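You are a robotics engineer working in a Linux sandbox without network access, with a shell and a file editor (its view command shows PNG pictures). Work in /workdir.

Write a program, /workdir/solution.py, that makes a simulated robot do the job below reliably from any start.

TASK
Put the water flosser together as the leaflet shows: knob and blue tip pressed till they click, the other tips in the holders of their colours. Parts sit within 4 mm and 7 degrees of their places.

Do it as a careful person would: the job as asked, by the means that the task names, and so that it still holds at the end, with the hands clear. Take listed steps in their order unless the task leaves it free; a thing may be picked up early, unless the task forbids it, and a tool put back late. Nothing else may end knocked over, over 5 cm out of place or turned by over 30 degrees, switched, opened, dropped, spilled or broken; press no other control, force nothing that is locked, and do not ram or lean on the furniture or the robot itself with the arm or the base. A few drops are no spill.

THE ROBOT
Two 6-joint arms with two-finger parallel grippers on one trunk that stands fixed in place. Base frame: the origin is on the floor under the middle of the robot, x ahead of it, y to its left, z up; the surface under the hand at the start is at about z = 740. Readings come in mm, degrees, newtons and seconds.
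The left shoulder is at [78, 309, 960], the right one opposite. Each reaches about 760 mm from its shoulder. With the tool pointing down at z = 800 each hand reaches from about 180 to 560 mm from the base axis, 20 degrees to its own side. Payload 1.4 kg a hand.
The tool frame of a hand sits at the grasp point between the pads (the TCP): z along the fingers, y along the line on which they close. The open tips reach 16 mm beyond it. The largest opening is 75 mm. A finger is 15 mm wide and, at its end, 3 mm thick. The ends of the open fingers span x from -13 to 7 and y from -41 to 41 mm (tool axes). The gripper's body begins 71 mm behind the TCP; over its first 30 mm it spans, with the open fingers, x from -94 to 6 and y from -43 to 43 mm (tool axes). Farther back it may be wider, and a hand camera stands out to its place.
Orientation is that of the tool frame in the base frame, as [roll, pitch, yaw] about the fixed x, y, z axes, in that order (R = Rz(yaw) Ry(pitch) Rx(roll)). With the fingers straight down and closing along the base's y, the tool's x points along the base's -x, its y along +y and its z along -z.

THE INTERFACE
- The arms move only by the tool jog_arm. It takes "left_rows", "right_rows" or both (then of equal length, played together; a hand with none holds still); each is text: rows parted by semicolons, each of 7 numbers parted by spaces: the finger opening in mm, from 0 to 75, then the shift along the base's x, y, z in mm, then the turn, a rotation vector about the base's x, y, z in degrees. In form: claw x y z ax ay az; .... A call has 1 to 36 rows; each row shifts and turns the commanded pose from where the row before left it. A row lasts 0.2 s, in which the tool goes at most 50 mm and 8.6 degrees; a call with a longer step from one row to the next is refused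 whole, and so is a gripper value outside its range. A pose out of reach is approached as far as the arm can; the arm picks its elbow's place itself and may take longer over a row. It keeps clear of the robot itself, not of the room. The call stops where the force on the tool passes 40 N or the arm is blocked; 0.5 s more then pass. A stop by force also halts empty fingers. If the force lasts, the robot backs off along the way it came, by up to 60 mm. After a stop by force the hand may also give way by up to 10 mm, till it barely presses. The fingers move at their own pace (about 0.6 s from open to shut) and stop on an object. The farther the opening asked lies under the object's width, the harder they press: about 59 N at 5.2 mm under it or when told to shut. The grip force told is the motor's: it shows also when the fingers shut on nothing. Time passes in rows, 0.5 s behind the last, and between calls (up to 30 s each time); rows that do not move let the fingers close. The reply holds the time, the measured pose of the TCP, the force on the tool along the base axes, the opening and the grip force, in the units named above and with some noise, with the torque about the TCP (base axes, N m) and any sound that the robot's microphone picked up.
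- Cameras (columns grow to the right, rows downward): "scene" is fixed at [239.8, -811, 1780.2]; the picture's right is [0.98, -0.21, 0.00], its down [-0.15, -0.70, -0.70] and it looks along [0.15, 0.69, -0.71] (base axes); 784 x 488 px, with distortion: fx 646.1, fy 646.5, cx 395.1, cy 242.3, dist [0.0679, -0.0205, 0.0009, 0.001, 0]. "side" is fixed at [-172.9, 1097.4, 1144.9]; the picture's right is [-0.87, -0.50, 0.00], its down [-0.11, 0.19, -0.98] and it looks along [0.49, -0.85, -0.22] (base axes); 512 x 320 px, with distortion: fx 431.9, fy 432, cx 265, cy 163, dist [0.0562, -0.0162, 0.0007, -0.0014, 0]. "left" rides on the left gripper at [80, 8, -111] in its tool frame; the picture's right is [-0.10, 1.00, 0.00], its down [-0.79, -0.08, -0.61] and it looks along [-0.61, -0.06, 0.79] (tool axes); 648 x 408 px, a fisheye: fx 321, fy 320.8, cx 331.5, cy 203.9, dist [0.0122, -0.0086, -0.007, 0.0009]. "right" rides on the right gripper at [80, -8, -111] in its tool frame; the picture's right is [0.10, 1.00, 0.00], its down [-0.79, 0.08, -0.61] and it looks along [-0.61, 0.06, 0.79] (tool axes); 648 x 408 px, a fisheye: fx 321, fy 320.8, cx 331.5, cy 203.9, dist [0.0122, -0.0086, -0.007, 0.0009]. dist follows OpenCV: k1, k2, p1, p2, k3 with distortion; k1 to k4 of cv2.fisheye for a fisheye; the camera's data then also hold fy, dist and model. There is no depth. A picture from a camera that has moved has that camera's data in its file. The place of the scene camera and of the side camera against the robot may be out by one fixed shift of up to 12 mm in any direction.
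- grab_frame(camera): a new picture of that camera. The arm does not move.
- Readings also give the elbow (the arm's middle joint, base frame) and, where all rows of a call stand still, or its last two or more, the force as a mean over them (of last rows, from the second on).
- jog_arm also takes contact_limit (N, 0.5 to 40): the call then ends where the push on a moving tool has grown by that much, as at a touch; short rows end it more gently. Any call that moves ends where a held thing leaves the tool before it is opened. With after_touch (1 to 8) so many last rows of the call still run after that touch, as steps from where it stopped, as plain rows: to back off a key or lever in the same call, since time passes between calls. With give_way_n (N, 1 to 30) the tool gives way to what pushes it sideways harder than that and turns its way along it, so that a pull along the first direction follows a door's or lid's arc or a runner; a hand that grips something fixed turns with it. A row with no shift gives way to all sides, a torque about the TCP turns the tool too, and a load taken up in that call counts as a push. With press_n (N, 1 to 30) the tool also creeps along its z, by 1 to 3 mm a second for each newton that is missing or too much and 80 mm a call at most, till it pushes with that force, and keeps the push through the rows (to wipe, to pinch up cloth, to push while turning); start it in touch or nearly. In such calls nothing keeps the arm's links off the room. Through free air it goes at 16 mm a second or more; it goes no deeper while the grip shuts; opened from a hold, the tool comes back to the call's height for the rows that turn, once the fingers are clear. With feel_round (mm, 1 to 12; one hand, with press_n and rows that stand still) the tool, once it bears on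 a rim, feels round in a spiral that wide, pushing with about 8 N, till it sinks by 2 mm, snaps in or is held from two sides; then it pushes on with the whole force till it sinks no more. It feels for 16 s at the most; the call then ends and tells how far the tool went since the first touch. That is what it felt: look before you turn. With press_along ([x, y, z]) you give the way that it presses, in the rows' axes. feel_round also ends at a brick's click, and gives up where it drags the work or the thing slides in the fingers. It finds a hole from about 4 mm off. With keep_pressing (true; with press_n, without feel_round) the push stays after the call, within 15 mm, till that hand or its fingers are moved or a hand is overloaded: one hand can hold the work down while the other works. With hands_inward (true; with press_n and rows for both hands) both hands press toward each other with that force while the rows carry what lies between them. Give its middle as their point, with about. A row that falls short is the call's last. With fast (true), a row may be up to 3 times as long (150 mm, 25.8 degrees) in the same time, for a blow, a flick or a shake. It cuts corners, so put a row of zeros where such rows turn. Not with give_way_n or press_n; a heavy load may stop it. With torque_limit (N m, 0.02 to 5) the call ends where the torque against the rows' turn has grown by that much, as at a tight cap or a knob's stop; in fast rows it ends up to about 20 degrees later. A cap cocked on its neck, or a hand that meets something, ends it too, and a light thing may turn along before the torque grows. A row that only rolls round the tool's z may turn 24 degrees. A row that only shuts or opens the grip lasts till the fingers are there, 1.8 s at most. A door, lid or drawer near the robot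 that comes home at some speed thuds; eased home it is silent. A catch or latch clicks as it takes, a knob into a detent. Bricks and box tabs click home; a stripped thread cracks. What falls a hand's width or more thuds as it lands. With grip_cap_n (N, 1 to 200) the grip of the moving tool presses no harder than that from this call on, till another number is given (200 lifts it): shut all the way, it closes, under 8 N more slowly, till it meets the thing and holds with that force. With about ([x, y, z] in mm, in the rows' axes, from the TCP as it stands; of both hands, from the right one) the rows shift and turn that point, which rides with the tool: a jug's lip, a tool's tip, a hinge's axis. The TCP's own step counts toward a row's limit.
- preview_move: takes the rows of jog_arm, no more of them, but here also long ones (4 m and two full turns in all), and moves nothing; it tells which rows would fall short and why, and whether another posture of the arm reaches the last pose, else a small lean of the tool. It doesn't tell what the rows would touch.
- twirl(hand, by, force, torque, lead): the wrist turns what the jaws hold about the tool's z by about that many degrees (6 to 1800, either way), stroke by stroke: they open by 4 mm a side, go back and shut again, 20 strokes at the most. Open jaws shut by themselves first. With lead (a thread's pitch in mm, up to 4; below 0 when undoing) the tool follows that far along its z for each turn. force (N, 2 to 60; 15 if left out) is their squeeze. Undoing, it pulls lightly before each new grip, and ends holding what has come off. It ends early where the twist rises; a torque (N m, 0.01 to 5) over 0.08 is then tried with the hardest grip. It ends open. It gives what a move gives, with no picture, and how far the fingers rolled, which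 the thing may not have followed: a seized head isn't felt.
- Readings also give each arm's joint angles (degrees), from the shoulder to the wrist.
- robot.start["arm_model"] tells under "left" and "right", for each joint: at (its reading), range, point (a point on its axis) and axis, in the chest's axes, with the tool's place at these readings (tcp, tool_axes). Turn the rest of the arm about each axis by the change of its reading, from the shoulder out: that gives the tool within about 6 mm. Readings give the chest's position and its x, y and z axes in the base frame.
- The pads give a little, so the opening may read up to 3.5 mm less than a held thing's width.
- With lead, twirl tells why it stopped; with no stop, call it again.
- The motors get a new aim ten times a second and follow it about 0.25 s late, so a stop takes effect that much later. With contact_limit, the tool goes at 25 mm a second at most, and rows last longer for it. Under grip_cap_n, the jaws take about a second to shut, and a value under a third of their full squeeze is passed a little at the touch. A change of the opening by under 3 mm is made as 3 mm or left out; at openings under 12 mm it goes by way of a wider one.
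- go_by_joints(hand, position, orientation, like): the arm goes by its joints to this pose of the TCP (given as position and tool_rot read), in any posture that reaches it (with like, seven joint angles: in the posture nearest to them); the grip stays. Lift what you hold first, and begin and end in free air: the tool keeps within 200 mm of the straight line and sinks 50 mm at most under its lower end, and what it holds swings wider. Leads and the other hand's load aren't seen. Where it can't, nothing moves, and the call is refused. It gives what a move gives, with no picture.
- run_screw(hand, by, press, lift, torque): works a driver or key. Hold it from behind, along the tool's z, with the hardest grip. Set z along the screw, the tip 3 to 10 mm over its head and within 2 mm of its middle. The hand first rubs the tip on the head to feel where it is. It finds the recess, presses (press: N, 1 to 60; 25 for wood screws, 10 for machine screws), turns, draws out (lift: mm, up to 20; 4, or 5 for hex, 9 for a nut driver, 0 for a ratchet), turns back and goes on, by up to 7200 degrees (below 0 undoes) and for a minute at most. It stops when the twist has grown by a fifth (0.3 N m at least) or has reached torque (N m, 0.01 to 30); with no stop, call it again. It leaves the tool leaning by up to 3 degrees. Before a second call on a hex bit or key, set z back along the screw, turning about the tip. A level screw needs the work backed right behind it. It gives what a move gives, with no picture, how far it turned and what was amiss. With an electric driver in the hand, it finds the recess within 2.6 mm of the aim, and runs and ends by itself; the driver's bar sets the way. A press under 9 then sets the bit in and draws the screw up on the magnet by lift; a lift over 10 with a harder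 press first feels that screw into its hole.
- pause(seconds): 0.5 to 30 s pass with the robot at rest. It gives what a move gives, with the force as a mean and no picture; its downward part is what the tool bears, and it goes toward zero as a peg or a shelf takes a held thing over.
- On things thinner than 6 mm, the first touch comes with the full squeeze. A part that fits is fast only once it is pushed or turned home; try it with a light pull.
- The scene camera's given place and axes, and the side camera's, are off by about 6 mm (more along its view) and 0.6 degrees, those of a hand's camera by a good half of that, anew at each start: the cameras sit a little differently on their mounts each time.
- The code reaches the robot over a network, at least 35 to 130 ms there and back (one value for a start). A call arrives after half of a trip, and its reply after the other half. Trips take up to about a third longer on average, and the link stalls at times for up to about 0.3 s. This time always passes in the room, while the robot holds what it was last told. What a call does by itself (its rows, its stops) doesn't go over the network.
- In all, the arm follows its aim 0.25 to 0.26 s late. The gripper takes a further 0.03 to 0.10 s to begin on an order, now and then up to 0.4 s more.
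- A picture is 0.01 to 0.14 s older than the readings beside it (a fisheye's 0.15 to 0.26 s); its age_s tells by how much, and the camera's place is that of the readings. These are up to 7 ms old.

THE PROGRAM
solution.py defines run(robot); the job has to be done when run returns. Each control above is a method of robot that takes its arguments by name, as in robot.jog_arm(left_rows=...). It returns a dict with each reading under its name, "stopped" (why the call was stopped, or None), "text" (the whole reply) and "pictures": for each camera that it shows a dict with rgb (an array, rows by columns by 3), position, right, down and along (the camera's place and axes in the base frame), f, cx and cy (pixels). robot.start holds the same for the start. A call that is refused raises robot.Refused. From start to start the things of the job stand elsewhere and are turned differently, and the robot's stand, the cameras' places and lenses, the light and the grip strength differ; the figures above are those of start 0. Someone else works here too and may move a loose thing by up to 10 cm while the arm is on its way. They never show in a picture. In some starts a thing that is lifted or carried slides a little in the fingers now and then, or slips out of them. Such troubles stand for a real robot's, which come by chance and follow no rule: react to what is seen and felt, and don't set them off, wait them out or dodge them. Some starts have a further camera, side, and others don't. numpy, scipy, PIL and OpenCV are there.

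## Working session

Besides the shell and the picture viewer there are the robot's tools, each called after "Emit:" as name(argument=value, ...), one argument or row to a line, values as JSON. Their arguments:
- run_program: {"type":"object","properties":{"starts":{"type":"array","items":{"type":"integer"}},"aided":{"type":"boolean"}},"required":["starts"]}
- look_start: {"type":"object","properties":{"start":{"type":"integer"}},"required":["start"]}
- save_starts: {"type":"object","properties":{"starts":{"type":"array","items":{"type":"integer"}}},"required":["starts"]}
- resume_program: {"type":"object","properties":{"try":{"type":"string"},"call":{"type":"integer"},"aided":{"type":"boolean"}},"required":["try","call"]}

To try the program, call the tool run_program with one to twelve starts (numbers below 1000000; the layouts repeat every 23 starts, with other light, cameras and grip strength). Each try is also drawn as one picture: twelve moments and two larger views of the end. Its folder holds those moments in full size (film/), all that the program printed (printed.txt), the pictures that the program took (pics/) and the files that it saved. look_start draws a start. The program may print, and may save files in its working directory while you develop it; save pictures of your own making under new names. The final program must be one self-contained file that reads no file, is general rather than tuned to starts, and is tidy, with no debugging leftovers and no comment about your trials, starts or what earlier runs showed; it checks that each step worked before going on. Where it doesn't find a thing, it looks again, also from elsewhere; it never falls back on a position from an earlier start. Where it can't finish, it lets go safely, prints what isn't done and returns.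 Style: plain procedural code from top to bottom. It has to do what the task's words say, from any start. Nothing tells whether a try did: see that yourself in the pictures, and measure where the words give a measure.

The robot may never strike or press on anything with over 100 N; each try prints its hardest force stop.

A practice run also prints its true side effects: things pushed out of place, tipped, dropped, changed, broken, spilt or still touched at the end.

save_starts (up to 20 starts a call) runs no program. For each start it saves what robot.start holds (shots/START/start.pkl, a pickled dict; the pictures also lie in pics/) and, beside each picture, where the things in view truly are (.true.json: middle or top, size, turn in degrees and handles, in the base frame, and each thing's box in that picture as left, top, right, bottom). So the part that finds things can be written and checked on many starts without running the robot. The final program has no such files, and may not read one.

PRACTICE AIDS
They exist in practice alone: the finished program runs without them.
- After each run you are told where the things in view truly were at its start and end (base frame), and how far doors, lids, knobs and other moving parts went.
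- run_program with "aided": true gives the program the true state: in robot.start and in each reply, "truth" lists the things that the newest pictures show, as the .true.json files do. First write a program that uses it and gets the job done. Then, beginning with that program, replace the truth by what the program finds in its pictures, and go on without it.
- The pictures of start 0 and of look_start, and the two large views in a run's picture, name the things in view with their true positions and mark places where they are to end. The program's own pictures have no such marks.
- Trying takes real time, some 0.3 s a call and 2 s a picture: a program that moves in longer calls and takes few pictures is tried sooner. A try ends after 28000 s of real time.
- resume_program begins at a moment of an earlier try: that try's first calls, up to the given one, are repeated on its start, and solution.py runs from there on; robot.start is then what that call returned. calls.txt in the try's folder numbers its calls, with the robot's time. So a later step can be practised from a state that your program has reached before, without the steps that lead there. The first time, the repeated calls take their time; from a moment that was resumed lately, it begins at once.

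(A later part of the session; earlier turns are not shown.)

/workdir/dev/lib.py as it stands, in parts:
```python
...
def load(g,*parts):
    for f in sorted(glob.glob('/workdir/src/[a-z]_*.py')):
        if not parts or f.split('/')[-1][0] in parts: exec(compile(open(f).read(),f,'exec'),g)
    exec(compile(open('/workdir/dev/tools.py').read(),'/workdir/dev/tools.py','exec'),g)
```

```bash
cd /workdir && cat src/c_plan.py src/d_move.py
```

```text
# ---------------------------------------------------------------- room to move

SLAB = brick(None, 700, 835, 250, 880, x=40)
FAR = 60.0


def distance_to(solid, points):
    d = np.abs(points - solid['middle']) - solid['half']
    if solid['round']:
        across = length(points[..., :2] - solid['middle'][:2])
        wall = across - solid['half'][0]
        d = np.stack([np.maximum(wall, solid['bore'] - across) if solid['bore'] else wall, d[..., 2]], -1)
    return length(np.maximum(d, 0)) + np.minimum(d.max(-1), 0)


def gaps(balls, frames):
    """For each set of balls its least distance to the table, to the robot's slab and to each of these things."""
    out = [(balls[..., 2] - balls[..., 3]).min(-1) - TABLE,
           (distance_to(SLAB, balls[..., :3]) - balls[..., 3]).min(-1)]
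    for name, T in frames.items():
        local = apply(inv(T), balls[..., :3])
        low = np.min([solid['middle'] - solid['half'] for solid in SOLIDS[name]], 0)
        high = np.max([solid['middle'] + solid['half'] for solid in SOLIDS[name]], 0)
        near = np.maximum(low - local, local - high).max(-1) < FAR + balls[..., 3]
        gap = np.full(near.shape, FAR)
        gap[near] = np.min([distance_to(solid, local[near]) for solid in SOLIDS[name]], 0) - balls[near][:, 3]
        out.append(gap.min(-1))
    return np.minimum(np.stack(out, -1), FAR)


def part_balls(name):
    """Balls that cover a round part."""
    balls = []
    for solid in SOLIDS[name]:
        radius, half = solid['half'][0], solid['half'][2]
        size = max(min(radius, half, 12), 3)
        heights = solid['middle'][2] + np.linspace(-1, 1, int(2 * half / size) + 1) * max(half - size, 0)
        for a in np.arange(0, 6.28, .785) if radius > size + 1 else [0]:
            ring = max(radius - size, 0)
            x, y = solid['middle'][:2] + ring * np.array([np.cos(a), np.sin(a)])
            balls.append(ball_grid([x], [y], heights, size))
    return np.vstack(balls)


def held_by(hand):
    return next((name for name in THINGS if name in rest and parent[name] == hand), None)


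def other_than(hand):
    return HANDS[1 - HANDS.index(hand)]


def strain(q):
    """Cost of a posture: infinite beyond the joints' limits, high near them."""
    spare = np.minimum(q - JOINT_LOW, JOINT_HIGH - q)
    cost = 3 * (ramp(spare, 22, 0) ** 2).sum(-1) + (q[..., 4] / 45) ** 2 + .4 * (q[..., 5] / 90) ** 2
    return np.where((spare > 0).all(-1), cost, np.inf)


def path_room(hand, path, width):
    """Least distance from everything at each posture, for the arm and what it holds."""
    frames, load = true_links(hand, path), held_by(hand)
    balls = body_balls(frames, width)
    if load:
        balls = np.concatenate([balls, placed(frames[-1] @ rest[load], part_balls(load))], -2)
    other = body_balls(true_links(other_than(hand)), opening[other_than(hand)])[2 * len(FINGER)::2]
    apart = length(balls[:, ::2, None, :3] - other[:, :3]) - balls[:, ::2, None, 3] - other[:, 3] - 30
    return np.minimum(gaps(balls, known(load)).min(-1), apart.min((1, 2)))


def route(hand, goal, width):
    """Waypoints in joint space that keep well clear, or as clear as the two ends allow; None if there are none."""
    detours = [np.zeros(6)] + [size * np.array(way) for size in (7, 15, 26, 40)
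                               for way in ((0, -1, 0, .6, 0, 0), (0, -1.3, .8, .4, 0, 0))]
    first, last = (np.clip(q + detours, np.minimum(JOINT_LOW, q), np.maximum(JOINT_HIGH, q)) for q in (read[hand], goal))
    best, least = None, np.inf
    for i, j in sorted(itertools.product(range(len(detours)), repeat=2), key=sum):
        corners = [read[hand], first[i], last[j], goal]
        path = np.vstack([np.linspace(a, b, int(np.abs((b - a) * [1, 1, 1, .6, .5, .3]).max() / 2) + 2)
                          for a, b in zip(corners, corners[1:])])
        room = path_room(hand, path, width)
        gone = np.r_[0, np.cumsum(length(np.diff(true_links(hand, path)[-1][:, :3, 3], axis=0)))]
        wanted = np.minimum(30, np.minimum(room[0] + .25 * gone, room[-1] + .25 * (gone[-1] - gone)) - 2)
        lack = (wanted - room).max()
        if lack < least and room.min() > min(8, room[0] - 2, room[-1] - 2):
            best, least = corners[1:], lack
        if least <= 0:
            break
    return best


# ---------------------------------------------------------------- grips

ORDER = ('knob', 'tank', 'lid', 'wand', 'blue', 'green', 'yellow', 'pink')
# What each part goes onto, its frame there, and how far above that it first meets the rim.
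PLACES = {'knob': ('base', shift(*SHAFT, 44), 9.3), 'tank': ('base', shift(*SEAT, 44), 12),
          'lid': ('tank', shift(z=97), 8), 'wand': ('base', shift(*CUP, 44), 24),
          'blue': ('wand', shift(z=105), 14),
          **{tip: ('base', shift(*xy, 45), 14) for tip, xy in HOLDERS.items()}}
# Where the fingers may take each part: the height of their lowest corner, the width there, the squeeze, a cost.
HOLDS = {'knob': [(4, 26, 200, 0)], 'lid': [(14, 15, 200, 0)], 'tank': [(55, 58, 25, 0), (75, 58, 25, .5)],
         'wand': [(62, 30, 200, 0), (82, 30, 200, .5)], 'base': [(50, 40, 200, 0)],
         **{tip: [(18, 14, 200, 0), (42, 4.5, 200, 1.5)] for tip in TIPS}}
TILTS = (-15, 0, 10, 20, 30, 40, 50, 60, 70)
SPINS = np.arange(0, 360, 12)
BACK = 70.0


def grip_frame(height, tilt):
    """The tool in a part's frame, leaning by tilt, with the part's axis well inside the pads."""
    inset = 13 * np.cos(tilt * RAD) - 5.5
    return shift(-inset, 0, height - 13 * min(0, np.sin(tilt * RAD))) @ turn('y', 180 - tilt) @ shift(-6, 0, -16)


def open_width(width):
    return min(75, width + 15)


def rate(hand, tools, width, frames, rise):
    """Cost of each tool pose for taking or leaving a part: there, backed off along the fingers, and risen."""
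    cost = np.zeros(len(tools))
    moves = [(shift(), shift(), 1), (shift(), shift(z=-BACK / 3), .3), (shift(), shift(z=-BACK), .3),
             (shift(z=rise), shift(), .3)]
    postures = [joints_to(hand, before @ tools @ after) for before, after, _ in moves]
    for q, (_, _, weight) in zip(postures, moves):
        cost += weight * strain(q)
    for q, (_, _, weight) in zip(postures, moves):
        fit_for_it = np.isfinite(cost)
        if fit_for_it.any():
            gap = gaps(body_balls(true_links(hand, q[fit_for_it]), width), frames)
            cost[fit_for_it] += np.where(gap.min(-1) > 1, weight * 3 * (ramp(gap, 14, 1) ** 2).sum(-1), np.inf)
    return cost


def grip_table(hand, name, T, frames):
    """Tool frames in the part's frame by kind of grip and spin about its axis, and their costs with the part at T."""
    grips = np.array([turn('z', SPINS) @ grip_frame(hold[0], tilt) for hold in HOLDS[name] for tilt in TILTS])
    costs = [rate(hand, (T @ group).reshape(-1, 4, 4), open_width(hold[1]), {**frames, name: T}, 40)
             for hold, group in zip(HOLDS[name], np.split(grips, len(HOLDS[name])))]
    return grips, np.concatenate(costs).reshape(grips.shape[:2])


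def plan_transfer(name, goal, start=None, frames=None, hands=HANDS):
    """The cheapest hand and grip with which the part can be taken where it is and left at the goal."""
    start = pose(name) if start is None else start
    frames = known(name) if frames is None else frames
    best = dict(cost=np.inf)
    for hand in hands:
        grips, taking = grip_table(hand, name, start, frames)
        if np.isfinite(taking).any():
            liking = [hold[3] + ((tilt - 22) / 28) ** 2 for hold in HOLDS[name] for tilt in TILTS]
            costs = taking.min(1) + grip_table(hand, name, goal, frames)[1].min(1) + liking
            kind = costs.argmin()
            if costs[kind] < best['cost']:
                best = dict(cost=costs[kind], hand=hand, grip=grips[kind, taking[kind].argmin()],
                            hold=HOLDS[name][kind // len(TILTS)])
    return best


def place_of(name):
    return pose(PLACES[name][0]) @ PLACES[name][1]


# ---------------------------------------------------------------- moving

STIFFNESS = np.array([75, 75, 75, 27, 27, 27])      # N m per radian
PARKED = np.array([15, 0, 95, 75, 0, 0])
FINE = [1, 3, 4]    # the joints that make small corrections: shoulder, wrist pitch and wrist side
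aim = {}        # hand -> joint angles as commanded
claw = {}       # hand -> opening as commanded
droop = {}      # hand -> command less reading, in the middle of each joint's friction
friction = {}   # hand -> degrees by which each joint trails its command
kick = {}       # hand -> the pulse that just starts each fine joint, downward and upward
clicks = []


def start_arms():
    for hand in HANDS:
        aim[hand], claw[hand], droop[hand] = read[hand], 75, np.zeros(6)
        friction[hand] = np.array([.45, 1.3, 1.05, 1.05, .8, .7])
        kick[hand] = np.array([[1.9, 1.4, 1.2]] * 2)


def note(reply):
    for hand in HANDS:
        note_joints(hand, joints_for(FOOT[hand], tool_as_read(reply, hand)))
        opening[hand] = reply[hand + '_grip_width']
    heard = reply['text'].partition('heard:')[2]
    if 'click' in heard or 'snap' in heard:
        clicks.append(reply['time_s'])
    return reply


def spaced(corners, pace):
    """Postures along the corners, the tool going at most pace mm from one to the next."""
    out = []
    for a, b in zip(corners, corners[1:]):
        tools = links(np.eye(4), np.linspace(a, b, 9))[-1]
        steps = np.array([twist_of(T) for T in inv(tools[:-1]) @ tools[1:]])
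        size = 8 * max(length(steps[:, :3]).max(), 5.5 * length(steps[:, 3:]).max())
        out += list(np.linspace(a, b, int(size / pace) + 2)[1:])
    return out


def send(robot, hand, commands, **options):
    """Commands these joint angles in turn and lets the arm come to rest. Tells whether it ran to the end."""
    commands = spaced([aim[hand], *commands, commands[-1]], 44)
    for first in range(0, len(commands), 36):
        batch = [aim[hand], *commands[first:first + 36]]
        tools = links(FOOT[hand], np.array(batch))[-1]
        turns = Rotation.from_matrix((tools[1:] @ inv(tools[:-1]))[:, :3, :3]).as_rotvec(degrees=True)
        rows = np.c_[np.full(len(turns), claw[hand]), np.diff(tools[:, :3, 3], axis=0), turns]
        text = '; '.join(' '.join(f'{value:.3f}' for value in row) for row in rows)
        reply = note(robot.jog_arm(**{hand + '_rows': text}, **options))
        aim[hand] = batch[-1]
        if reply['stopped']:
            aim[hand] = read[hand]
            return False
    return True


def leading(hand, corners, pace):
    """Commands that take the joints along the corners, each led by its friction, and the way each last went."""
    at, way, commands = read[hand], np.zeros(6), []
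    for q in spaced([at, *corners], pace):
        moving = np.abs(q - at) > .1
        way = np.where(moving, np.sign(q - at), way)
        lead = droop[hand] + way * friction[hand]
        if not commands:
            commands.append(at + lead)
        at = np.where(moving, q, at)
        commands.append(at + lead)
    return commands, way


def drive(robot, hand, corners, pace):
    """Takes the joints along the corners through free air, and learns their friction from where they stop."""
    before = np.vstack([read[hand], *corners])
    commands, way = leading(hand, corners, pace)
    if not send(robot, hand, commands):
        return False
    slid = (way * (read[hand] - before).max(0) > .4) | (way * (read[hand] - before).min(0) > .4)
    surprise = slid * np.clip(aim[hand] - read[hand] - droop[hand] - way * friction[hand], -1.5, 1.5)
    droop[hand] = droop[hand] + .5 * surprise
    friction[hand] = np.clip(friction[hand] + .2 * way * surprise, .2, 2.2)
    return True


def line_to(hand, tool):
    """Postures that take the tool straight to this pose."""
    here = pose(hand)
    twist = twist_of(inv(here) @ tool)
    count = int(max(length(twist[:3]), 4 * length(twist[3:])) / 20) + 1
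    corners = joints_to(hand, np.array([here @ nudge(twist * (i + 1) / count) for i in range(count)]))
    if not (np.abs(corners - np.clip(corners, JOINT_LOW - 4, JOINT_HIGH + 4)) == 0).all():
        raise RuntimeError(f'the {hand} hand was sent out of reach')
    return list(corners)


def steer(robot, hand, tool, pace=12):
    return drive(robot, hand, line_to(hand, tool), pace)


def rates(hand, point):
    """How a point that rides with the tool moves for one degree of each joint."""
    return (adjoint(shift(*-point)) @ joint_twists(true_links(hand)))[:3]


def home_in(robot, hand, point, goal, across, along):
    """Brings a point that rides with the tool to the goal, to within so much across and along the shoulder's way.

    Joints that are led slowly stick and then jump, so the last millimetres are made by short pulses."""
    local, steered = apply(inv(pose(hand)), point), 0
    for _ in range(14):
        point = apply(pose(hand), local)
        J = rates(hand, point)[:, FINE]
        need, sizes = np.linalg.solve(J, goal - point), length(J.T)
        sideways = length(np.cross(J.T, J[:, 0])) / sizes[0]
        off = np.abs(need) * np.r_[sizes[0], sideways[1:]] > [along, .7 * across, .7 * across]
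        if not off.any():
            break
        if np.abs(need).max() > 1.3 and steered < 3:
            steered += 1
            steer(robot, hand, shift(*(goal - point)) @ pose(hand), 8)
            continue
        need, way, before = np.clip(need, -1.3, 1.3) * off, (need > 0).astype(int), read[hand]
        pulse = np.sign(need) * kick[hand][way, [0, 1, 2]] + 1.2 * need
        middle, axes = before + droop[hand], np.eye(6)[FINE]
        send(robot, hand, [middle, middle + pulse @ axes, middle + .7 * need @ axes])
        short = np.sign(need) * (need - (read[hand] - before)[FINE])
        kick[hand][way, [0, 1, 2]] += np.clip(np.where(short > .6 * np.abs(need), short + .1, short), -.5, .35) * off
        kick[hand] = np.clip(kick[hand], .6, 3.2)


def set_claw(robot, hand, width, squeeze=200):
    claw[hand] = width
    send(robot, hand, [read[hand] + droop[hand]] * 5, grip_cap_n=squeeze)


def ease(robot, hand):
    """Takes the push out of the arm."""
    send(robot, hand, spaced([aim[hand], read[hand] + droop[hand]], 15))


def push(robot, hand, point, move, force):
    """Moves the tool by so much, and leads the joints on till the point would press that way with the force."""
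    commands = leading(hand, line_to(hand, shift(*move) @ pose(hand)), 4)[0]
    lead = rates(hand, point).T @ move / length(move) * force / 1000 / RAD / STIFFNESS / RAD
    if np.abs(aim[hand] - read[hand]).max() > 3.5:
        commands = [aim[hand], commands[-1] + lead]
    else:
        commands.append(commands[-1] + lead)
    return send(robot, hand, commands[:-1] + spaced(commands[-2:], 10))


def travel(robot, hand, tool, width=None):
    """Goes to the pose by a clear way, the other arm making room if need be."""
    goal = joints_to(hand, tool)
    span = max(opening[hand], width or 0)
    corners = route(hand, goal, span)
    if corners is None:
        park(robot, other_than(hand))
        corners = route(hand, goal, span)
    if corners is None:
        raise RuntimeError(f'the {hand} hand found no clear way')
    claw[hand] = claw[hand] if width is None else width
    return drive(robot, hand, corners, 30)


def park(robot, hand):
    goal = PARKED * [SIDE[hand], 1, 1, 1, 1, 1]
    corners = route(hand, goal, opening[hand]) if np.abs(goal - read[hand]).max() > 5 else None
    if corners is not None:
        drive(robot, hand, corners, 36)
```

```bash
cd /workdir && cat src/e_task.py dev/tail.py dev/tools.py dev/build.sh dev/ov.py dev/lib.py
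```

```text
# ---------------------------------------------------------------- looking

VANTAGES = ((380, 230, 970, -25, 0), (400, 150, 1000, -50, 25), (400, 380, 980, 10, 20), (330, 200, 1000, -65, 0))


def look(robot, camera):
    """Takes a picture and updates everything that it shows."""
    view = make_view(robot.grab_frame(camera=camera)['pictures'][camera], camera)
    view['seen'] = {name: track(view, name) for name in THINGS if name in rest}
    return view


def lacking(names):
    return [name for name in names if name not in rest or name in missing]


def find(views, name, fallen=False):
    found = search(views, name, fallen)
    if found and name in TIPS and 'block' in rest and lean_of(pose(name)) < 20:
        spin(name, yaw_of(pose('block')) - yaw_of(pose(name)))
    return found


def look_about(robot, hand):
    """Looks with the hand's camera and the scene's, and finds what stands on the table elsewhere than it did."""
    views = [look(robot, hand), look(robot, 'scene')]
    for name in lacking(THINGS):
        if parent.get(name) is None:
            find(views, name)
    return views


def survey(robot, names):
    """Looks over the table from one place after another till these things are found."""
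    for x, y, z, bearing, tilt in VANTAGES:
        for hand in HANDS:
            park(robot, other_than(hand))
            travel(robot, hand, shift(x, SIDE[hand] * y, z) @ turn('z', SIDE[hand] * bearing) @ turn('y', 180 - tilt))
            check_fingers(look_about(robot, hand)[0], hand)
        if not lacking(names):
            return
    raise RuntimeError('not found: ' + ', '.join(lacking(names)))


# ---------------------------------------------------------------- taking and leaving

def raised(hand, tool, most):
    """The pose raised by as much of this height as the arm reaches."""
    tools = shift(z=np.linspace(most, 0, 8)) @ tool
    return tools[np.argmax(strain(joints_to(hand, tools)) < strain(joints_to(hand, tool)) + 3)]


def take(robot, name, plan):
    """Grips the part; tells whether the hand holds it."""
    hand, (_, width, squeeze, _) = plan['hand'], plan['hold']
    first = pose(name)[:3, 3]
    grip = shift(*-first) @ pose(name) @ plan['grip']

    def backed(distance):
        return shift(*pose(name)[:3, 3]) @ grip @ shift(z=-distance)

    travel(robot, hand, raised(hand, backed(BACK), 70), open_width(width))
    look_about(robot, hand)
    for distance in (BACK, BACK / 2.2, 0):
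        if name in missing or length(pose(name)[:3, 3] - first) > 30:
            return False
        steer(robot, hand, backed(distance))
        look(robot, hand)
    for _ in range(3):
        off = np.abs((inv(backed(0)) @ pose(hand))[:3, 3])
        if off[1] < .7 and off.max() < 1.8:
            break
        home_in(robot, hand, pose(hand)[:3, 3], backed(0)[:3, 3], .7, 1.2)
        look(robot, hand)
    set_claw(robot, hand, 0, squeeze)
    if abs(opening[hand] - width + 1) > 3.5:
        return False
    hand_over(name, hand)
    loosen(name, [.3, 1, .3, 2, .7, 2], pose(hand))
    look(robot, hand)
    steer(robot, hand, shift(z=40) @ pose(hand))
    look(robot, hand)
    return True


def leave(robot, name, carrier, width):
    hand = parent[name]
    ease(robot, hand)
    hand_over(name, carrier)
    loosen(name, [1, 1, 1.5, 1.5, 1.5, 1.5])
    set_claw(robot, hand, open_width(width))
    steer(robot, hand, pose(hand) @ shift(z=-BACK))


def height_of(name):
    return (inv(place_of(name)) @ pose(name))[2, 3]


def put(robot, name, plan):
    hand = plan['hand']
    carrier, local, rim = PLACES[name]
    spins = turn('z', np.arange(0, 360, 6))
    costs = rate(hand, place_of(name) @ spins @ inv(rest[name]), open_width(plan['hold'][1]), known(name), 40)
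    local = local @ spins[costs.argmin()]

    def above(height):
        return pose(carrier) @ local @ shift(z=height)

    travel(robot, hand, raised(hand, above(rim + 25) @ inv(rest[name]), 40))
    look_about(robot, hand)
    steer(robot, hand, above(rim + 20) @ inv(rest[name]))
    look(robot, hand)
    for nearby in ((0, 0), (-1.8, 0), (1.8, 0), (0, 1.6), (0, -1.6), (-3.6, 0), (3.6, 0)):
        steer(robot, hand, above(rim + 8) @ inv(rest[name]))
        look(robot, 'scene')
        for _ in range(4):
            look(robot, hand)
            point = pose(name)[:3, 3]
            way = rates(hand, point)[:, 1] / -rates(hand, point)[2, 1]
            mouth = above(rim)[:3, 3] + (turn('z', read[hand][0]) @ shift(*nearby))[:3, 3]
            gap = (point - mouth)[2]
            if length(point + gap * way - mouth) < .5 and 2 < gap < 8:
                break
            home_in(robot, hand, point, mouth - 5 * way, .35, 2)
        dip = read[hand] + np.eye(6)[1] * (gap + 4) / -rates(hand, point)[2, 1]
        send(robot, hand, leading(hand, [dip], 3)[0])
        push(robot, hand, pose(name)[:3, 3], -pose(carrier)[:3, 2] * max(height_of(name), 3), 4)
        look(robot, hand)
        if height_of(name) < rim - 3:
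            break
        ease(robot, hand)
        steer(robot, hand, shift(z=12) @ pose(hand))
    if name in ('knob', 'blue'):
        for force in (9, 14, 19, 24, 28):
            if len(clicks) > plan['heard']:
                break
            push(robot, hand, pose(name)[:3, 3], -pose(carrier)[:3, 2] * 3, force)
    look(robot, hand)
    leave(robot, name, carrier, plan['hold'][1])
    look(robot, hand)


def run(robot):
    start_filter(robot.start)
    start_arms()
    views = [make_view(robot.start['pictures'][camera], camera) for camera in ('scene', *HANDS)]
    for hand, view in zip(HANDS, views[1:]):
        check_fingers(view, hand)
    for name in THINGS:
        find(views, name)
    survey(robot, THINGS)
    for name in ORDER:
        for attempt in range(3):
            plan = plan_transfer(name, place_of(name))
            plan['heard'] = len(clicks)
            park(robot, other_than(plan['hand']))
            if take(robot, name, plan):
                put(robot, name, plan)
                break
        else:
            print('not taken', name)
            return
    for hand in HANDS:
        park(robot, hand)


# ======== development instrumentation (not part of the final program)
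import pickle, time, traceback
np.set_printoptions(precision=1, suppress=True, linewidth=220)
DEV = dict(n=0, log=[], truth={}, last=None, fresh=set(), pic=0)
def say(*a): print('[%d]' % DEV['n'], *a, flush=True)
class Recorder:
    def __init__(s, robot):
        s.robot, s.Refused, s.start = robot, robot.Refused, robot.start
        DEV['log'].append(('start', {}, robot.start)); s.keep(robot.start)
    def keep(s, r):
        if r.get('truth'):
            P = true_poses(r['truth']); DEV['truth'].update(P); DEV['fresh'] = set(P); DEV['raw'] = {KEY.get(t['name']): t for t in r['truth']}
        if 'left_position' in r: DEV['last'] = r
    def __getattr__(s, name):
        def call(**k):
            r = getattr(s.robot, name)(**k); DEV['n'] += 1
            DEV['log'].append((name, k, r)); s.keep(r)
            extra = [l for l in r['text'].split('\n') if not l.startswith(('left_', 'right_', 'time_s', 'chest', 'stops so', 'stopped')) and 'joints allow' not in l] if name != 'grab_frame' else []
            if r.get('stopped') or extra: say('  !!', name, r.get('stopped'), extra)
            return r
        return call
def spy(name, before=None, after=None):
    f = globals()[name]
    def g(*a, **k):
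        x = before(*a, **k) if before else None
        r = f(*a, **k)
        if after: after(r, x, *a, **k)
        return r
    globals()[name] = g
def sd(node, other):
    H = adjoint(inv(shift(*pose(node)[:3, 3]))) @ (sensitivity(node) - sensitivity(other))
    return np.sqrt(np.diag(H @ cov @ H.T))
def after_look(view, x, robot, camera):
    name = DEV.get('part'); s = 'look %s ' % camera + ' '.join('%s:%.1f' % (n[:3], v) for n, v in view['seen'].items() if v)
    if name and name in rest:
        c = PLACES[name][0] if name in PLACES else 'base'
        if parent[name] in HANDS or parent[name] == c:
            ref = place_of(name) if name in PLACES else pose('base'); R = inv(ref) @ pose(name)
            s += ' | at %s lean %.1f sd %s' % (pose(name)[:3, 3] - ref[:3, 3], lean_of(R), sd(name, c)[:3])
            if name in DEV['fresh'] and c in DEV['fresh'] and name in PLACES:
                t = DEV['raw'][name]; s += ' TRUE %s tilt %s' % (DEV['truth'][name][:3, 3] - (DEV['truth'][c] @ PLACES[name][1])[:3, 3], t['tilt'])
        if camera in HANDS and parent[name] in (None, camera):
            T = inv(pose(camera)) @ pose(name); s += ' | in tool %s axis %s' % (T[:3, 3], T[:3, 2] * 57.3)
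    say(s)
    DEV.setdefault('states', []).append((DEV['n'], camera, copy.deepcopy((FILTER, read, opening, table_tone, aim, claw, droop, friction, kick))))
    cv2.imwrite('o%03d.jpg' % DEV['n'], overlay(view)[..., ::-1])
def after_drive(r, x, robot, hand, corners, pace, *a, **k):
    F = np.array(DEV['last'][hand + '_force'])
    with np.printoptions(precision=2):
        say('   drive', hand[0], 'n%d' % len(corners), 'go', (true_links(hand, corners[-1])[-1] - x)[:3, 3].round(1), 'res', (pose(hand) - true_links(hand, corners[-1])[-1])[:3, 3].round(1), 'dq', read[hand] - corners[-1], 'F', F)
spy('look', after=after_look)
spy('drive', lambda robot, hand, *a, **k: pose(hand), after_drive)
spy('push', after=lambda r, x, robot, hand, p, m, f: say('   push', m, f, 'moved', (pose(hand) - x)[:3, 3], 'F', DEV['last'][hand + '_force']), before=lambda robot, hand, *a: (say('   before push', pose(DEV['part'])[:3, 3] - place_of(DEV['part'])[:3, 3]) if DEV['part'] in PLACES else 0, pose(hand))[1])
spy('home_in', lambda robot, hand, p, *a: (DEV['n'], apply(inv(pose(hand)), p)), lambda r, x, robot, hand, p, g, *a: say('   home', g - p, 'calls', DEV['n'] - x[0], 'res', apply(pose(hand), x[1]) - g, 'kick', kick[hand].ravel(), 'fr', friction[hand], 'dr', droop[hand]))
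spy('set_claw', after=lambda r, x, robot, hand, *a: say('   claw', a, opening[hand], DEV['last'][hand + '_grip_force']))
spy('take', lambda robot, name, plan: (DEV.update(part=name), say('== TAKE', name, describe(plan))))
spy('put', lambda robot, name, *a: say('== PUT', name, *[x for x in a if isinstance(x, str)]))
spy('search', after=lambda r, x, views, name, *a: say('search', name, r, pose(name)[:3, 3] if name in rest else None))
spy('survey', after=lambda *a: say('survey', errs(DEV['truth'])))
spy('check_fingers', after=lambda r, x, v, h: say('fingers', h, r))
EVENTS = []; DEPTH = [0]
def record(name):
    f = globals()[name]
    def g(*a, **k):
        if not DEPTH[0]:
            if name == 'make_view': EVENTS.append(('truth', (DEV['n'], DEV.get('part'), dict(DEV['truth']), set(DEV['fresh']), DEV.get('raw')), {}))
            def plain(x): return ('view', x['id']) if isinstance(x, dict) and 'colours' in x else [plain(y) for y in x] if isinstance(x, list) else x
            EVENTS.append((name, [plain(x) for x in a], k))
        DEPTH[0] += 1
        try: r = f(*a, **k)
        finally: DEPTH[0] -= 1
        if name == 'make_view': r['id'] = len(EVENTS) - 1
        return r
    globals()[name] = g
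for n_ in ('start_filter', 'note', 'make_view', 'track', 'search', 'check_fingers', 'hand_over', 'loosen', 'spin', 'settle', 'forget'): record(n_)
real_run = run
def run(robot):
    t = time.time()
    try: real_run(Recorder(robot))
    except Exception: traceback.print_exc(); print(traceback.format_exc())
    say('END real %.0f s' % (time.time() - t))
    pickle.dump((DEV['log'], DEV.get('states'), EVENTS), open('log.pkl', 'wb'))
np.set_printoptions(precision=2,suppress=True,linewidth=200)
KEY={'flosser base':'base','tip block':'block','flosser tank':'tank','flosser tank lid':'lid','flosser wand':'wand','pressure knob':'knob','leaflet':'leaflet',**{t+' flosser tip':t for t in TIPS}}
def true_poses(things):
    P={}
    for t in things:
        k=KEY.get(t['name'])
        if not k: continue
        T=shift(*t['centre'][:2],t['foot_top_z'][0])@turn('z',t['yaw'])
        if k in TIPS: T=T@shift(0,2.2,0)
        if k=='leaflet': T=T@shift(0,-96,0)@LEAFLET_LEAN
        P[k]=T
    return P
def reset():
    cov[:]=0;parent.clear();rest.clear();read.clear();missing.clear()
    for v in error.values(): v[:]=0
def overlay(view,s=1):
    im=cv2.resize(view['picture']['rgb'],None,fx=s,fy=s,interpolation=cv2.INTER_CUBIC)
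    for n,T in known().items():
        e=outline(view,n,T)
        for p in pixels_of(view,apply(T,e['points'])):
            if np.abs(p).max()<3000: cv2.circle(im,tuple(int(v) for v in np.round((p+.5)*s-.5)),0 if s<2 else 1,(255,0,255) if n in missing else (255,0,0),-1)
    return im if view['node']=='scene' else np.ascontiguousarray(im[::-1,::-1])
def errs(P):
    o=[]
    for n in THINGS:
        if n not in rest: o.append(n+':NONE')
        elif n in P:
            d=pose(n)[:3,3]-P[n][:3,3]; y=wrap(2*(yaw_of(pose(n))-yaw_of(P[n])))/2 if n=='block' else wrap(yaw_of(pose(n))-yaw_of(P[n]))
            o.append('%s:%.0f'%(n,length(d))+('/%.0f'%y if n in('base','block','leaflet') else '')+('!!' if length(d)>22 else '')+('?' if n in missing else ''))
    return ' '.join(o)
def detail(view,name,size=400,pad=15):
    T=pose(name);e=outline(view,name,T);px=pixels_of(view,apply(T,e['points']))
    if len(px)<3: return np.zeros((size,size,3),np.uint8)
    tg=pixels_of(view,apply(T,e['points']+.1*e['along']))-px;nr=tg[:,::-1]*[1,-1]/length(tg)[:,None]
    nr*=np.sign(((pixels_of(view,apply(T,e['points']+.1*e['across']))-px)*nr).sum(1))[:,None]
    off,ok=seek(view,e['colour'],px,nr,3)
    H,W=view['rgb'].shape[:2];q=np.clip(px,0,[W,H]);c=(q.max(0)+q.min(0))/2;s=size/(np.ptp(q,axis=0).max()+2*pad)
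    im=cv2.warpAffine(view['picture']['rgb'],np.array([[s,0,size/2-s*c[0]],[0,s,size/2-s*c[1]]]),(size,size),flags=cv2.INTER_CUBIC)
    f=lambda p:tuple(int(v) for v in np.round(np.clip((p-c)*s+size/2,-9999,9999)))
    for p,n,o,k in zip(px,nr,off,ok):
        cv2.circle(im,f(p),1,(255,0,0) if not k else (0,255,0) if abs(o)<1 else (255,160,0),-1)
        if k and abs(o)>=1: cv2.circle(im,f(p+o*n),1,(0,0,255),-1)
    return im if view['node']=='scene' else np.ascontiguousarray(im[::-1,::-1])
def layout(s):
    reset(); d=pickle.load(open(f'/workdir/shots/{s}/start.pkl','rb')); start_filter(d)
    P=true_poses(truth(s).values()); P['leaflet']=pickle.load(open('/workdir/dev/leaf.pkl','rb'))[s]
    for n in P: settle(n,None,P[n],[.5]*6)
    return d
def describe(p):
    if not np.isfinite(p['cost']): return '   --     '
    g=p['grip']; return '%s%2.0f/%2.0f:%4.1f'%(p['hand'][0].upper(),p['hold'][0],180-lean_of(g),p['cost'])
#!/bin/bash
cd /workdir
cat src/[a-z]_*.py > solution.py
if [ "$1" != final ]; then sed '/^def layout/,/^    return d/d' dev/tools.py >> solution.py; cat dev/tail.py >> solution.py; fi
python -c "import ast;ast.parse(open('/workdir/solution.py').read())" && wc -l solution.py
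import sys,glob,cv2
sys.path.insert(0,'/workdir/dev')
from mont import mont
d=glob.glob('/workdir/runs/%03d_*'%int(sys.argv[1]))[0]
ims=[cv2.imread(d+'/o%03d.jpg'%int(n))[...,::-1] for n in sys.argv[2:]]
mont(ims,'/workdir/pics/m.png',cols=2 if len(ims)<5 else 3,labels=sys.argv[2:],scale=1 if len(ims)<5 else .8)
import sys,pickle,time,glob,json
sys.path.insert(0,'/workdir/dev')
from mont import mont
from truthlib import truth
def load(g,*parts):
    for f in sorted(glob.glob('/workdir/src/[a-z]_*.py')):
        if not parts or f.split('/')[-1][0] in parts: exec(compile(open(f).read(),f,'exec'),g)
    exec(compile(open('/workdir/dev/tools.py').read(),'/workdir/dev/tools.py','exec'),g)
```

View /workdir/start0/pics/000_scene.png

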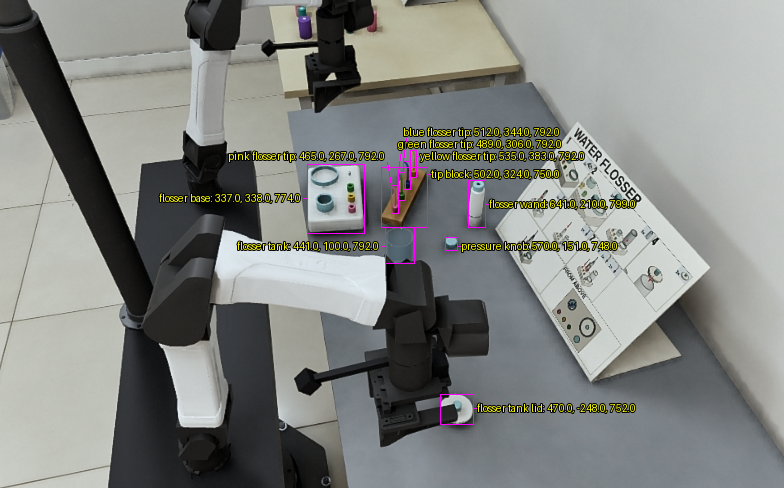

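```bash
cd /workdir && ls runs runs/014_start20 | head -60; grep -v drive runs/014_start20/printed.txt | sed -E 's/ kick \[.*//; s/(look [a-z]+) [^|]*\|/\1 |/' | grep -v "look scene" | awk '/TAKE wand/,/TAKE green/' | cut -c1-220; cat shots/20/pics/*scene*.true.json | python -c "
import json,sys
d=json.load(sys.stdin)
for t in (d if isinstance(d,list) else d.get('things',d)): print(t)" | cut -c1-420
```

```text
runs:
002_start1
004_start13
005_start13
006_start0
007_start0
008_start10
009_start20
010_start20
011_start20
012_start20
013_start3
014_start20

runs/014_start20:
calls.txt
film
film.png
log.pkl
o003.jpg
o004.jpg
o007.jpg
o008.jpg
o011.jpg
o012.jpg
o014.jpg
o016.jpg
o018.jpg
o022.jpg
o025.jpg
o027.jpg
o029.jpg
o031.jpg
o032.jpg
o034.jpg
o036.jpg
o037.jpg
o051.jpg
o060.jpg
o068.jpg
o071.jpg
o074.jpg
o078.jpg
o080.jpg
o081.jpg
o083.jpg
o085.jpg
o087.jpg
o094.jpg
o097.jpg
o099.jpg
o101.jpg
o103.jpg
o104.jpg
o106.jpg
o108.jpg
o109.jpg
o124.jpg
o129.jpg
o132.jpg
[193] == TAKE wand L82/30: 2.2
[195] look left | in tool [ 71.5   1.3 216.1] axis [-28.2  -0.5 -49.9]
[198] look left | in tool [ 40.5   1.1 159.3] axis [-28.5  -0.4 -49.7]
[200] look left | in tool [ 42.3   1.7 121.4] axis [-28.7  -0.3 -49.6]
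[202] look left | in tool [43.4  2.  90.4] axis [-29.   -0.5 -49.4]
[208]    home [ 0.7  1.4 -1.1] calls 6 res [ 0.1  0.5 -0.2]
[209] look left | in tool [42.6 -0.9 89.4] axis [-28.8   0.1 -49.5]
[210]    claw (0, 200) 29.1 53.1
[211] look left | at [-206.8 -133.6  -42.6] lean 0.4 sd [0.5 0.4 0.2] TRUE [-204.9 -135.6  -44. ] tilt 0 | in tool [42.5 -0.7 89.3] axis [-28.8   0.2 -49.6]
[213] look left | at [-210.2 -130.4   -8.5] lean 1.1 sd [0.4 0.4 0.3] TRUE [-207.9 -132.6  -10. ] tilt 1 | in tool [42.6 -0.6 89.4] axis [-28.8   0.1 -49.5]
[213] == PUT wand
[215] look left | at [-5.4  0.9 80.4] lean 1.7 sd [0.5 0.2 0.3] TRUE [ 0.1 -1.6 83. ] tilt 1 | in tool [42.9 -0.6 89.2] axis [-29.    0.1 -49.4]
[218] look left | at [-1.1 -1.9 36.2] lean 5.8 sd [0.4 0.3 0.4] TRUE [-0.9 -3.6 40. ] tilt 1 | in tool [42.3  0.1 93.7] axis [-31.5  -3.3 -47.7]
[221] look left | at [-0.8 -5.5 31. ] lean 0.5 sd [0.5 0.2 0.3] TRUE [-5.9 -1.6 33. ] tilt 5 | in tool [42.  -0.  93.5] axis [-31.   -3.  -48.1]
[233]    home [ 2.3  5.2 -2. ] calls 12 res [ 0.3 -0.3  1.8]
[234] look left | at [ 2.5  0.4 30.8] lean 1.1 sd [0.4 0.2 0.3] TRUE [-3.9  3.4 33. ] tilt 4 | in tool [42.  -0.  93.5] axis [-31.   -3.  -48.1]
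[235]    home [-0.9 -0.7 -1.8] calls 1 res [0.8 0.  1.8]
[236] look left | at [ 2.5 -0.1 30.9] lean 1.1 sd [0.4 0.2 0.2] TRUE [-3.9  2.4 33. ] tilt 4 | in tool [42.  -0.1 93.5] axis [-31.   -3.  -48.1]
[239]    home [-1.  -0.1 -1.9] calls 3 res [ 0.4 -0.2  1.8]
[240] look left | at [ 2.  -0.1 30.9] lean 1.1 sd [0.4 0.2 0.2] TRUE [-3.9  2.4 33. ] tilt 4 | in tool [41.9 -0.1 93.5] axis [-31.   -3.  -48.1]
[241]    before push [ 1.   0.1 26.6]
[242]    push [ -0.2  -0.1 -26.7] 4 moved [  2.1  -0.3 -30.4] F [2.4, -0.2, 4.3]
[243] look left | at [ 3.9 -1.1 -2.8] lean 1.0 sd [0.4 0.2 0.2] TRUE [-1.9  1.4 -1. ] tilt 4 | in tool [41.9 -0.  93.6] axis [-30.9  -3.  -48.1]
[244] look left | at [ 3.9 -1.1 -2.8] lean 1.0 sd [0.4 0.1 0.2] TRUE [-1.9  1.4 -1. ] tilt 4 | in tool [41.9 -0.  93.6] axis [-30.9  -3.  -48.1]
[246]    claw (45,) 45.0 0.0
[248] look left | at [ 4.1 -0.9 -1.5] lean 1.6 sd [1.  0.3 0.9] TRUE [ 0.1 -0.6  0. ] tilt 0
[248] == TAKE blue L42/40: 6.9
[250] look left | in tool [ 80.    0.8 177.6] axis [-37.5  -0.1 -43.3]
[253] look left | in tool [ 26.2  -0.6 121.5] axis [-36.8   0.2 -43.9]
[255] look left | in tool [30.3  3.2 83. ] axis [-36.8   0.  -44. ]
[257] look left | in tool [32.2  0.1 51.3] axis [-36.9  -0.1 -43.8]
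[261]    home [-1.6 -0.  -1.8] calls 4 res [ 0.8 -0.4  1. ]
[262] look left | in tool [31.   0.4 51.3] axis [-36.7  -0.  -44. ]
[263]    claw (0, 200) 3.9 53.1
[264] look left | at [-187.2   45.1 -140.8] lean 0.4 sd [ 3.9 15.8  0.8] TRUE [-186.8   43.6 -143. ] tilt 0 | in tool [30.8 -0.4 51.7] axis [-36.3   0.3 -44.3]
[266] look left | at [-185.    44.6  -98.4] lean 1.0 sd [ 3.8 15.6  0.8] TRUE [-184.8   43.6 -101. ] tilt 0 | in tool [30.8 -0.5 51.7] axis [-36.3   0.5 -44.4]
[266] == PUT blue
[268] look left | at [ 5.1  1.1 81.7] lean 1.0 sd [0.8 0.6 0.5] TRUE [ 7.1  0.2 80. ] tilt 1 | in tool [30.6 -0.5 51.7] axis [-36.1   0.4 -44.5]
[271] look left | at [-1.9  1.1 23. ] lean 1.1 sd [0.5 0.4 0.3] TRUE [ 0.   0.2 21. ] tilt 3 | in tool [29.2 -0.6 53.7] axis [-34.9   0.5 -45.4]
[274] look left | at [ 0.9  0.4 19.9] lean 0.4 sd [0.4 0.3 0.3] TRUE [ 2.   0.2 18. ] tilt 3 | in tool [29.4 -0.6 53.4] axis [-35.1   0.5 -45.3]
[277]    home [-0.3 -0.6 -0.9] calls 3 res [ 0.2 -0.   0.4]
[278] look left | at [ 0.6 -0.9 19.2] lean 0.6 sd [0.4 0.2 0.3] TRUE [ 2.  -0.8 18. ] tilt 3 | in tool [29.4 -0.6 53.5] axis [-35.    0.5 -45.4]
[284]    home [ 0.   0.7 -0.2] calls 6 res [0.1 0.1 0.2]
[285] look left | at [ 0.7  0.6 19.1] lean 0.3 sd [0.4 0.2 0.3] TRUE [ 2.   0.2 18. ] tilt 3 | in tool [29.3 -0.6 53.5] axis [-34.9   0.5 -45.4]
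[286]    home [-0.1 -0.7 -0.1] calls 1 res [-0.1  0.3  0.1]
[287] look left | at [ 0.5 -0.1 19.1] lean 0.3 sd [0.4 0.2 0.3] TRUE [ 2.   0.2 18. ] tilt 3 | in tool [29.3 -0.6 53.5] axis [-34.8   0.5 -45.5]
[288]    before push [-1.1 -0.3 16.1]
[289]    push [ -0.1  -0.  -16.1] 4 moved [  7.6  -1.7 -10.2] F [5.8, -0.9, 7.4]
[290] look left | at [ 2.9 -1.1  6.5] lean 7.5 sd [1.7 0.6 1.5] TRUE [ 5.  -0.8  7. ] tilt 0 | in tool [29.2 -0.6 53.6] axis [-34.8   0.5 -45.6]
[290]    before push [ 2.9 -1.1  6.5]
[291]    push [-0.3  0.1 -3. ] 9 moved [-0.  -1.1 -2.2] F [2.1, 0.3, 13.4]
[291]    before push [ 3.4 -2.4  4.3]
[292]    push [-0.3  0.1 -3. ] 14 moved [-0.8 -0.6 -1.9] F [-1.9, -0.8, 18.8]
[292]    before push [ 3.3 -3.1  2.6]
[293]    push [-0.3  0.1 -3. ] 19 moved [-2.1 -0.1 -3.9] F [-3.5, 1.0, 22.3]
[293]    before push [ 1.4 -3.3 -1.3]
[294]    push [-0.3  0.1 -3. ] 24 moved [ 0.  -0.1 -7.5] F [-4.7, 0.3, 28.2]
[294]    before push [ 1.8 -3.6 -8.7]
[295]   !! jog_arm stopped in row 5 (left hand): the arm was blocked; the commanded pose is now the measured one []
[295]    push [-0.3  0.1 -3. ] 28 moved [ 8.8 -0.8 11.8] F [-5.5, 2.2, 4.3]
[296] look left | at [16.4 -5.2  2. ] lean 14.6 sd [1.4 1.9 1. ] TRUE [ 7.1 -1.8  6. ] tilt 2 | in tool [29.4 -0.6 53.5] axis [-34.8   0.5 -45.6]
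[298]    claw (19.5,) 19.8 0.1
[300] look left | at [12.9 -4.1  1.3] lean 15.3 sd [1.7 1.9 1. ] TRUE [-1.9 -0.8  5. ] tilt 2
[300] == TAKE green L42/30: 5.6
{'name': 'flosser base', 'centre': [569.0, 129.0, 774.0], 'size': [190.0, 125.0, 68.0], 'yaw': -91.0, 'tilt': 0, 'foot_top_z': [740.0, 808.0], 'box': [213, 282, 332, 406]}
{'name': 'flosser tank', 'centre': [532.0, -126.0, 792.0], 'size': [58.0, 58.0, 105.0], 'yaw': -47.0, 'tilt': 0, 'foot_top_z': [740.0, 845.0], 'box': [323, 186, 358, 250]}
{'name': 'flosser tank lid', 'centre': [519.0, -241.0, 752.0], 'size': [58.0, 58.0, 25.0], 'yaw': 72.0, 'tilt': 0, 'foot_top_z': [740.0, 765.0], 'box': [348, 186, 377, 208]}
{'name': 'flosser wand', 'centre': [387.0, 45.0, 799.0], 'size': [30.0, 30.0, 119.0], 'yaw': -126.0, 'tilt': 0, 'foot_top_z': [740.0, 859.0], 'box': [393, 271, 413, 333]}
{'name': 'pink flosser tip', 'centre': [389.0, 135.0, 792.0], 'size': [14.0, 18.0, 91.0], 'yaw': -99.0, 'tilt': 0, 'foot_top_z': [746.0, 838.0], 'box': [384, 334, 396, 368]}
{'name': 'yellow flosser tip', 'centre': [411.0, 269.0, 792.0], 'size': [14.0, 18.0, 91.0], 'yaw': -99.0, 'tilt': 0, 'foot_top_z': [746.0, 838.0], 'box': [347, 415, 360, 448]}
{'name': 'green flosser tip', 'centre': [396.0, 180.0, 792.0], 'size': [14.0, 18.0, 91.0], 'yaw': -99.0, 'tilt': 0, 'foot_top_z': [746.0, 838.0], 'box': [373, 359, 385, 393]}
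{'name': 'pressure knob', 'centre': [385.0, -119.0, 748.0], 'size': [26.0, 26.0, 16.0], 'yaw': -169.0, 'tilt': 0, 'foot_top_z': [740.0, 756.0], 'box': [412, 243, 427, 259]}
{'name': 'blue flosser tip', 'centre': [403.0, 224.0, 792.0], 'size': [14.0, 18.0, 91.0], 'yaw': -99.0, 'tilt': 0, 'foot_top_z': [746.0, 838.0], 'box': [360, 386, 373, 420]}
{'name': 'tip block', 'centre': [401.0, 202.0, 750.0], 'size': [190.0, 50.0, 20.0], 'yaw': -99.0, 'tilt': 0, 'foot_top_z': [740.0, 760.0], 'box': [328, 346, 411, 474]}
```

```bash
cd /workdir && cat dev/e4.py; sed -n 284,300p runs/014_start20/calls.txt | cut -c1-260; grep -v drive runs/014_start20/printed.txt | sed -E 's/ kick \[.*//; s/(look [a-z]+) [^|]*\|/\1 |/' | grep -v "look scene" | awk '/PUT knob/,/TAKE tank/' | tail -22 | cut -c1-220
```

```text
LOG=[]
def run(robot):
    r=robot.start
    cmd={h:pose(r,h) for h in ('left','right')}
    def go(h,p,R,claw=75,**k):
        nonlocal r
        p=np.array(p,float)
        if ik(h,p+[8,0,0],R) is None: print('unreach',p); return False
        rows=rows_for(h,*cmd[h],p,R,claw,**k)
        for i in range(0,len(rows),36): r=robot.jog_arm(**{h+'_rows':txt(rows[i:i+36])})
        cmd[h]=(p,R)
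        if r['stopped']: print(r['stopped'])
        print(h,joints(r,h),pose(r,h)[0]-p)
        return True
    def shot(*cs):
        r2=robot.pause(seconds=0.5)
        for c in cs: LOG.append((c,r2,robot.grab_frame(camera=c)))
    go('right',[400,-250,1000],grip_rot(20,30))
    go('right',[420,-140,1030],grip_rot(85,68))
    for az,t,w,p in ((0,0,75,[376,130,905]),(-90,0,75,[420,174,905]),(-90,0,20,[420,174,905]),(65,0,75,[401,90,905]),(-45,0,20,[389,161,905]),(0,0,20,[376,130,905]),(-25,40,20,[500,90,950])):
        go('left',p,grip_rot(az,t),w); shot('right','scene')
    go('left',[300,350,970],grip_rot(0,0))
    go('right',[400,-250,1000],grip_rot(20,30))
    go('right',[330,-200,930],grip_rot(60,0)); shot('right')
    go('right',[330,-200,930],grip_rot(110,0)); shot('right')
    pickle.dump(LOG,open('log.pkl','wb'))
284 378.4 s jog_arm
285 378.5 s grab_frame
286 380.1 s jog_arm
287 380.2 s grab_frame
288 382.1 s jog_arm
289 384.7 s jog_arm
290 384.8 s grab_frame
291 387.6 s jog_arm
292 389.4 s jog_arm
293 391.2 s jog_arm
294 393.1 s jog_arm
295 394.6 s jog_arm
296 394.7 s grab_frame
297 396.0 s jog_arm
298 397.8 s jog_arm
299 400.4 s jog_arm
300 400.5 s grab_frame
[29] == PUT knob
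[31] look left | at [ 3.8  1.7 69.5] lean 0.4 sd [0.5 0.3 0.4] TRUE [ 4.   2.3 71. ] tilt 0 | in tool [ 1.7 -0.3 22.7] axis [-19.3  -0.4 -53.9]
[34] look left | at [ 4.3  0.8 32.9] lean 1.0 sd [0.4 0.3 0.4] TRUE [ 4.   1.3 34. ] tilt 1 | in tool [ 1.7 -0.3 22.7] axis [-19.2  -0.3 -54. ]
[37] look left | at [ 3.8 -2.  24.4] lean 1.1 sd [0.4 0.3 0.4] TRUE [ 3.  -0.7 25. ] tilt 1 | in tool [ 1.7 -0.4 22.7] axis [-19.2   0.1 -54. ]
[50]    home [ -2.4   1.3 -10.1] calls 13 res [-0.  -0.1  0.2]
[51] look left | at [ 1.2 -1.4 13.3] lean 1.0 sd [0.4 0.3 0.4] TRUE [-0.  -0.7 14. ] tilt 1 | in tool [ 1.8 -0.4 22.7] axis [-19.1   0.1 -54. ]
[59]    home [0.2 0.7 1. ] calls 8 res [-0.2  0.1 -1.1]
[60] look left | at [ 1.1 -1.4 13.4] lean 1.0 sd [0.4 0.3 0.3] TRUE [-0.  -0.7 14. ] tilt 1 | in tool [ 1.8 -0.3 22.6] axis [-19.2   0.2 -54. ]
[67]    home [0.4 0.7 0.9] calls 7 res [-0.5  0.  -0.9]
[68] look left | at [ 1.  -1.  13.4] lean 0.9 sd [0.4 0.3 0.3] TRUE [-0.  -0.7 14. ] tilt 1 | in tool [ 1.8 -0.3 22.6] axis [-19.2   0.2 -54. ]
[69]    before push [-0.1 -0.7 11.3]
[70]    push [ -0.   -0.1 -11.3] 4 moved [ -0.1  -0.  -12.6] F [1.0, -0.3, 7.1]
[71] look left | at [ 0.7 -0.9  0.2] lean 1.1 sd [0.4 0.3 0.3] TRUE [-0.   0.3  1. ] tilt 1 | in tool [ 1.8 -0.3 22.6] axis [-19.2   0.4 -54. ]
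[71]    before push [ 0.7 -0.9  0.2]
[72]    push [-0. -0. -3.] 9 moved [-0.5 -0.9 -1.6] F [2.8, -0.8, 16.8]
[72]    before push [ 0.2 -1.8 -1.4]
[73]   !! jog_arm None ['heard: snap']
[73]    push [-0. -0. -3.] 14 moved [-1.3  0.4 -1.8] F [-1.4, 1.0, 21.4]
[74] look left | at [ 0.8 -0.7 -1. ] lean 1.2 sd [0.4 0.3 0.3] TRUE [-0.   0.3  0. ] tilt 1 | in tool [ 1.8 -0.3 22.6] axis [-19.3   0.4 -53.9]
[76]    claw (41,) 40.8 0.1
[78] look left | at [ 1.1 -0.6 -0.9] lean 0.4 sd [0.8 0.5 0.9] TRUE [-0.   0.3  0. ] tilt 0
[78] == TAKE tank L55/40: 2.8
```

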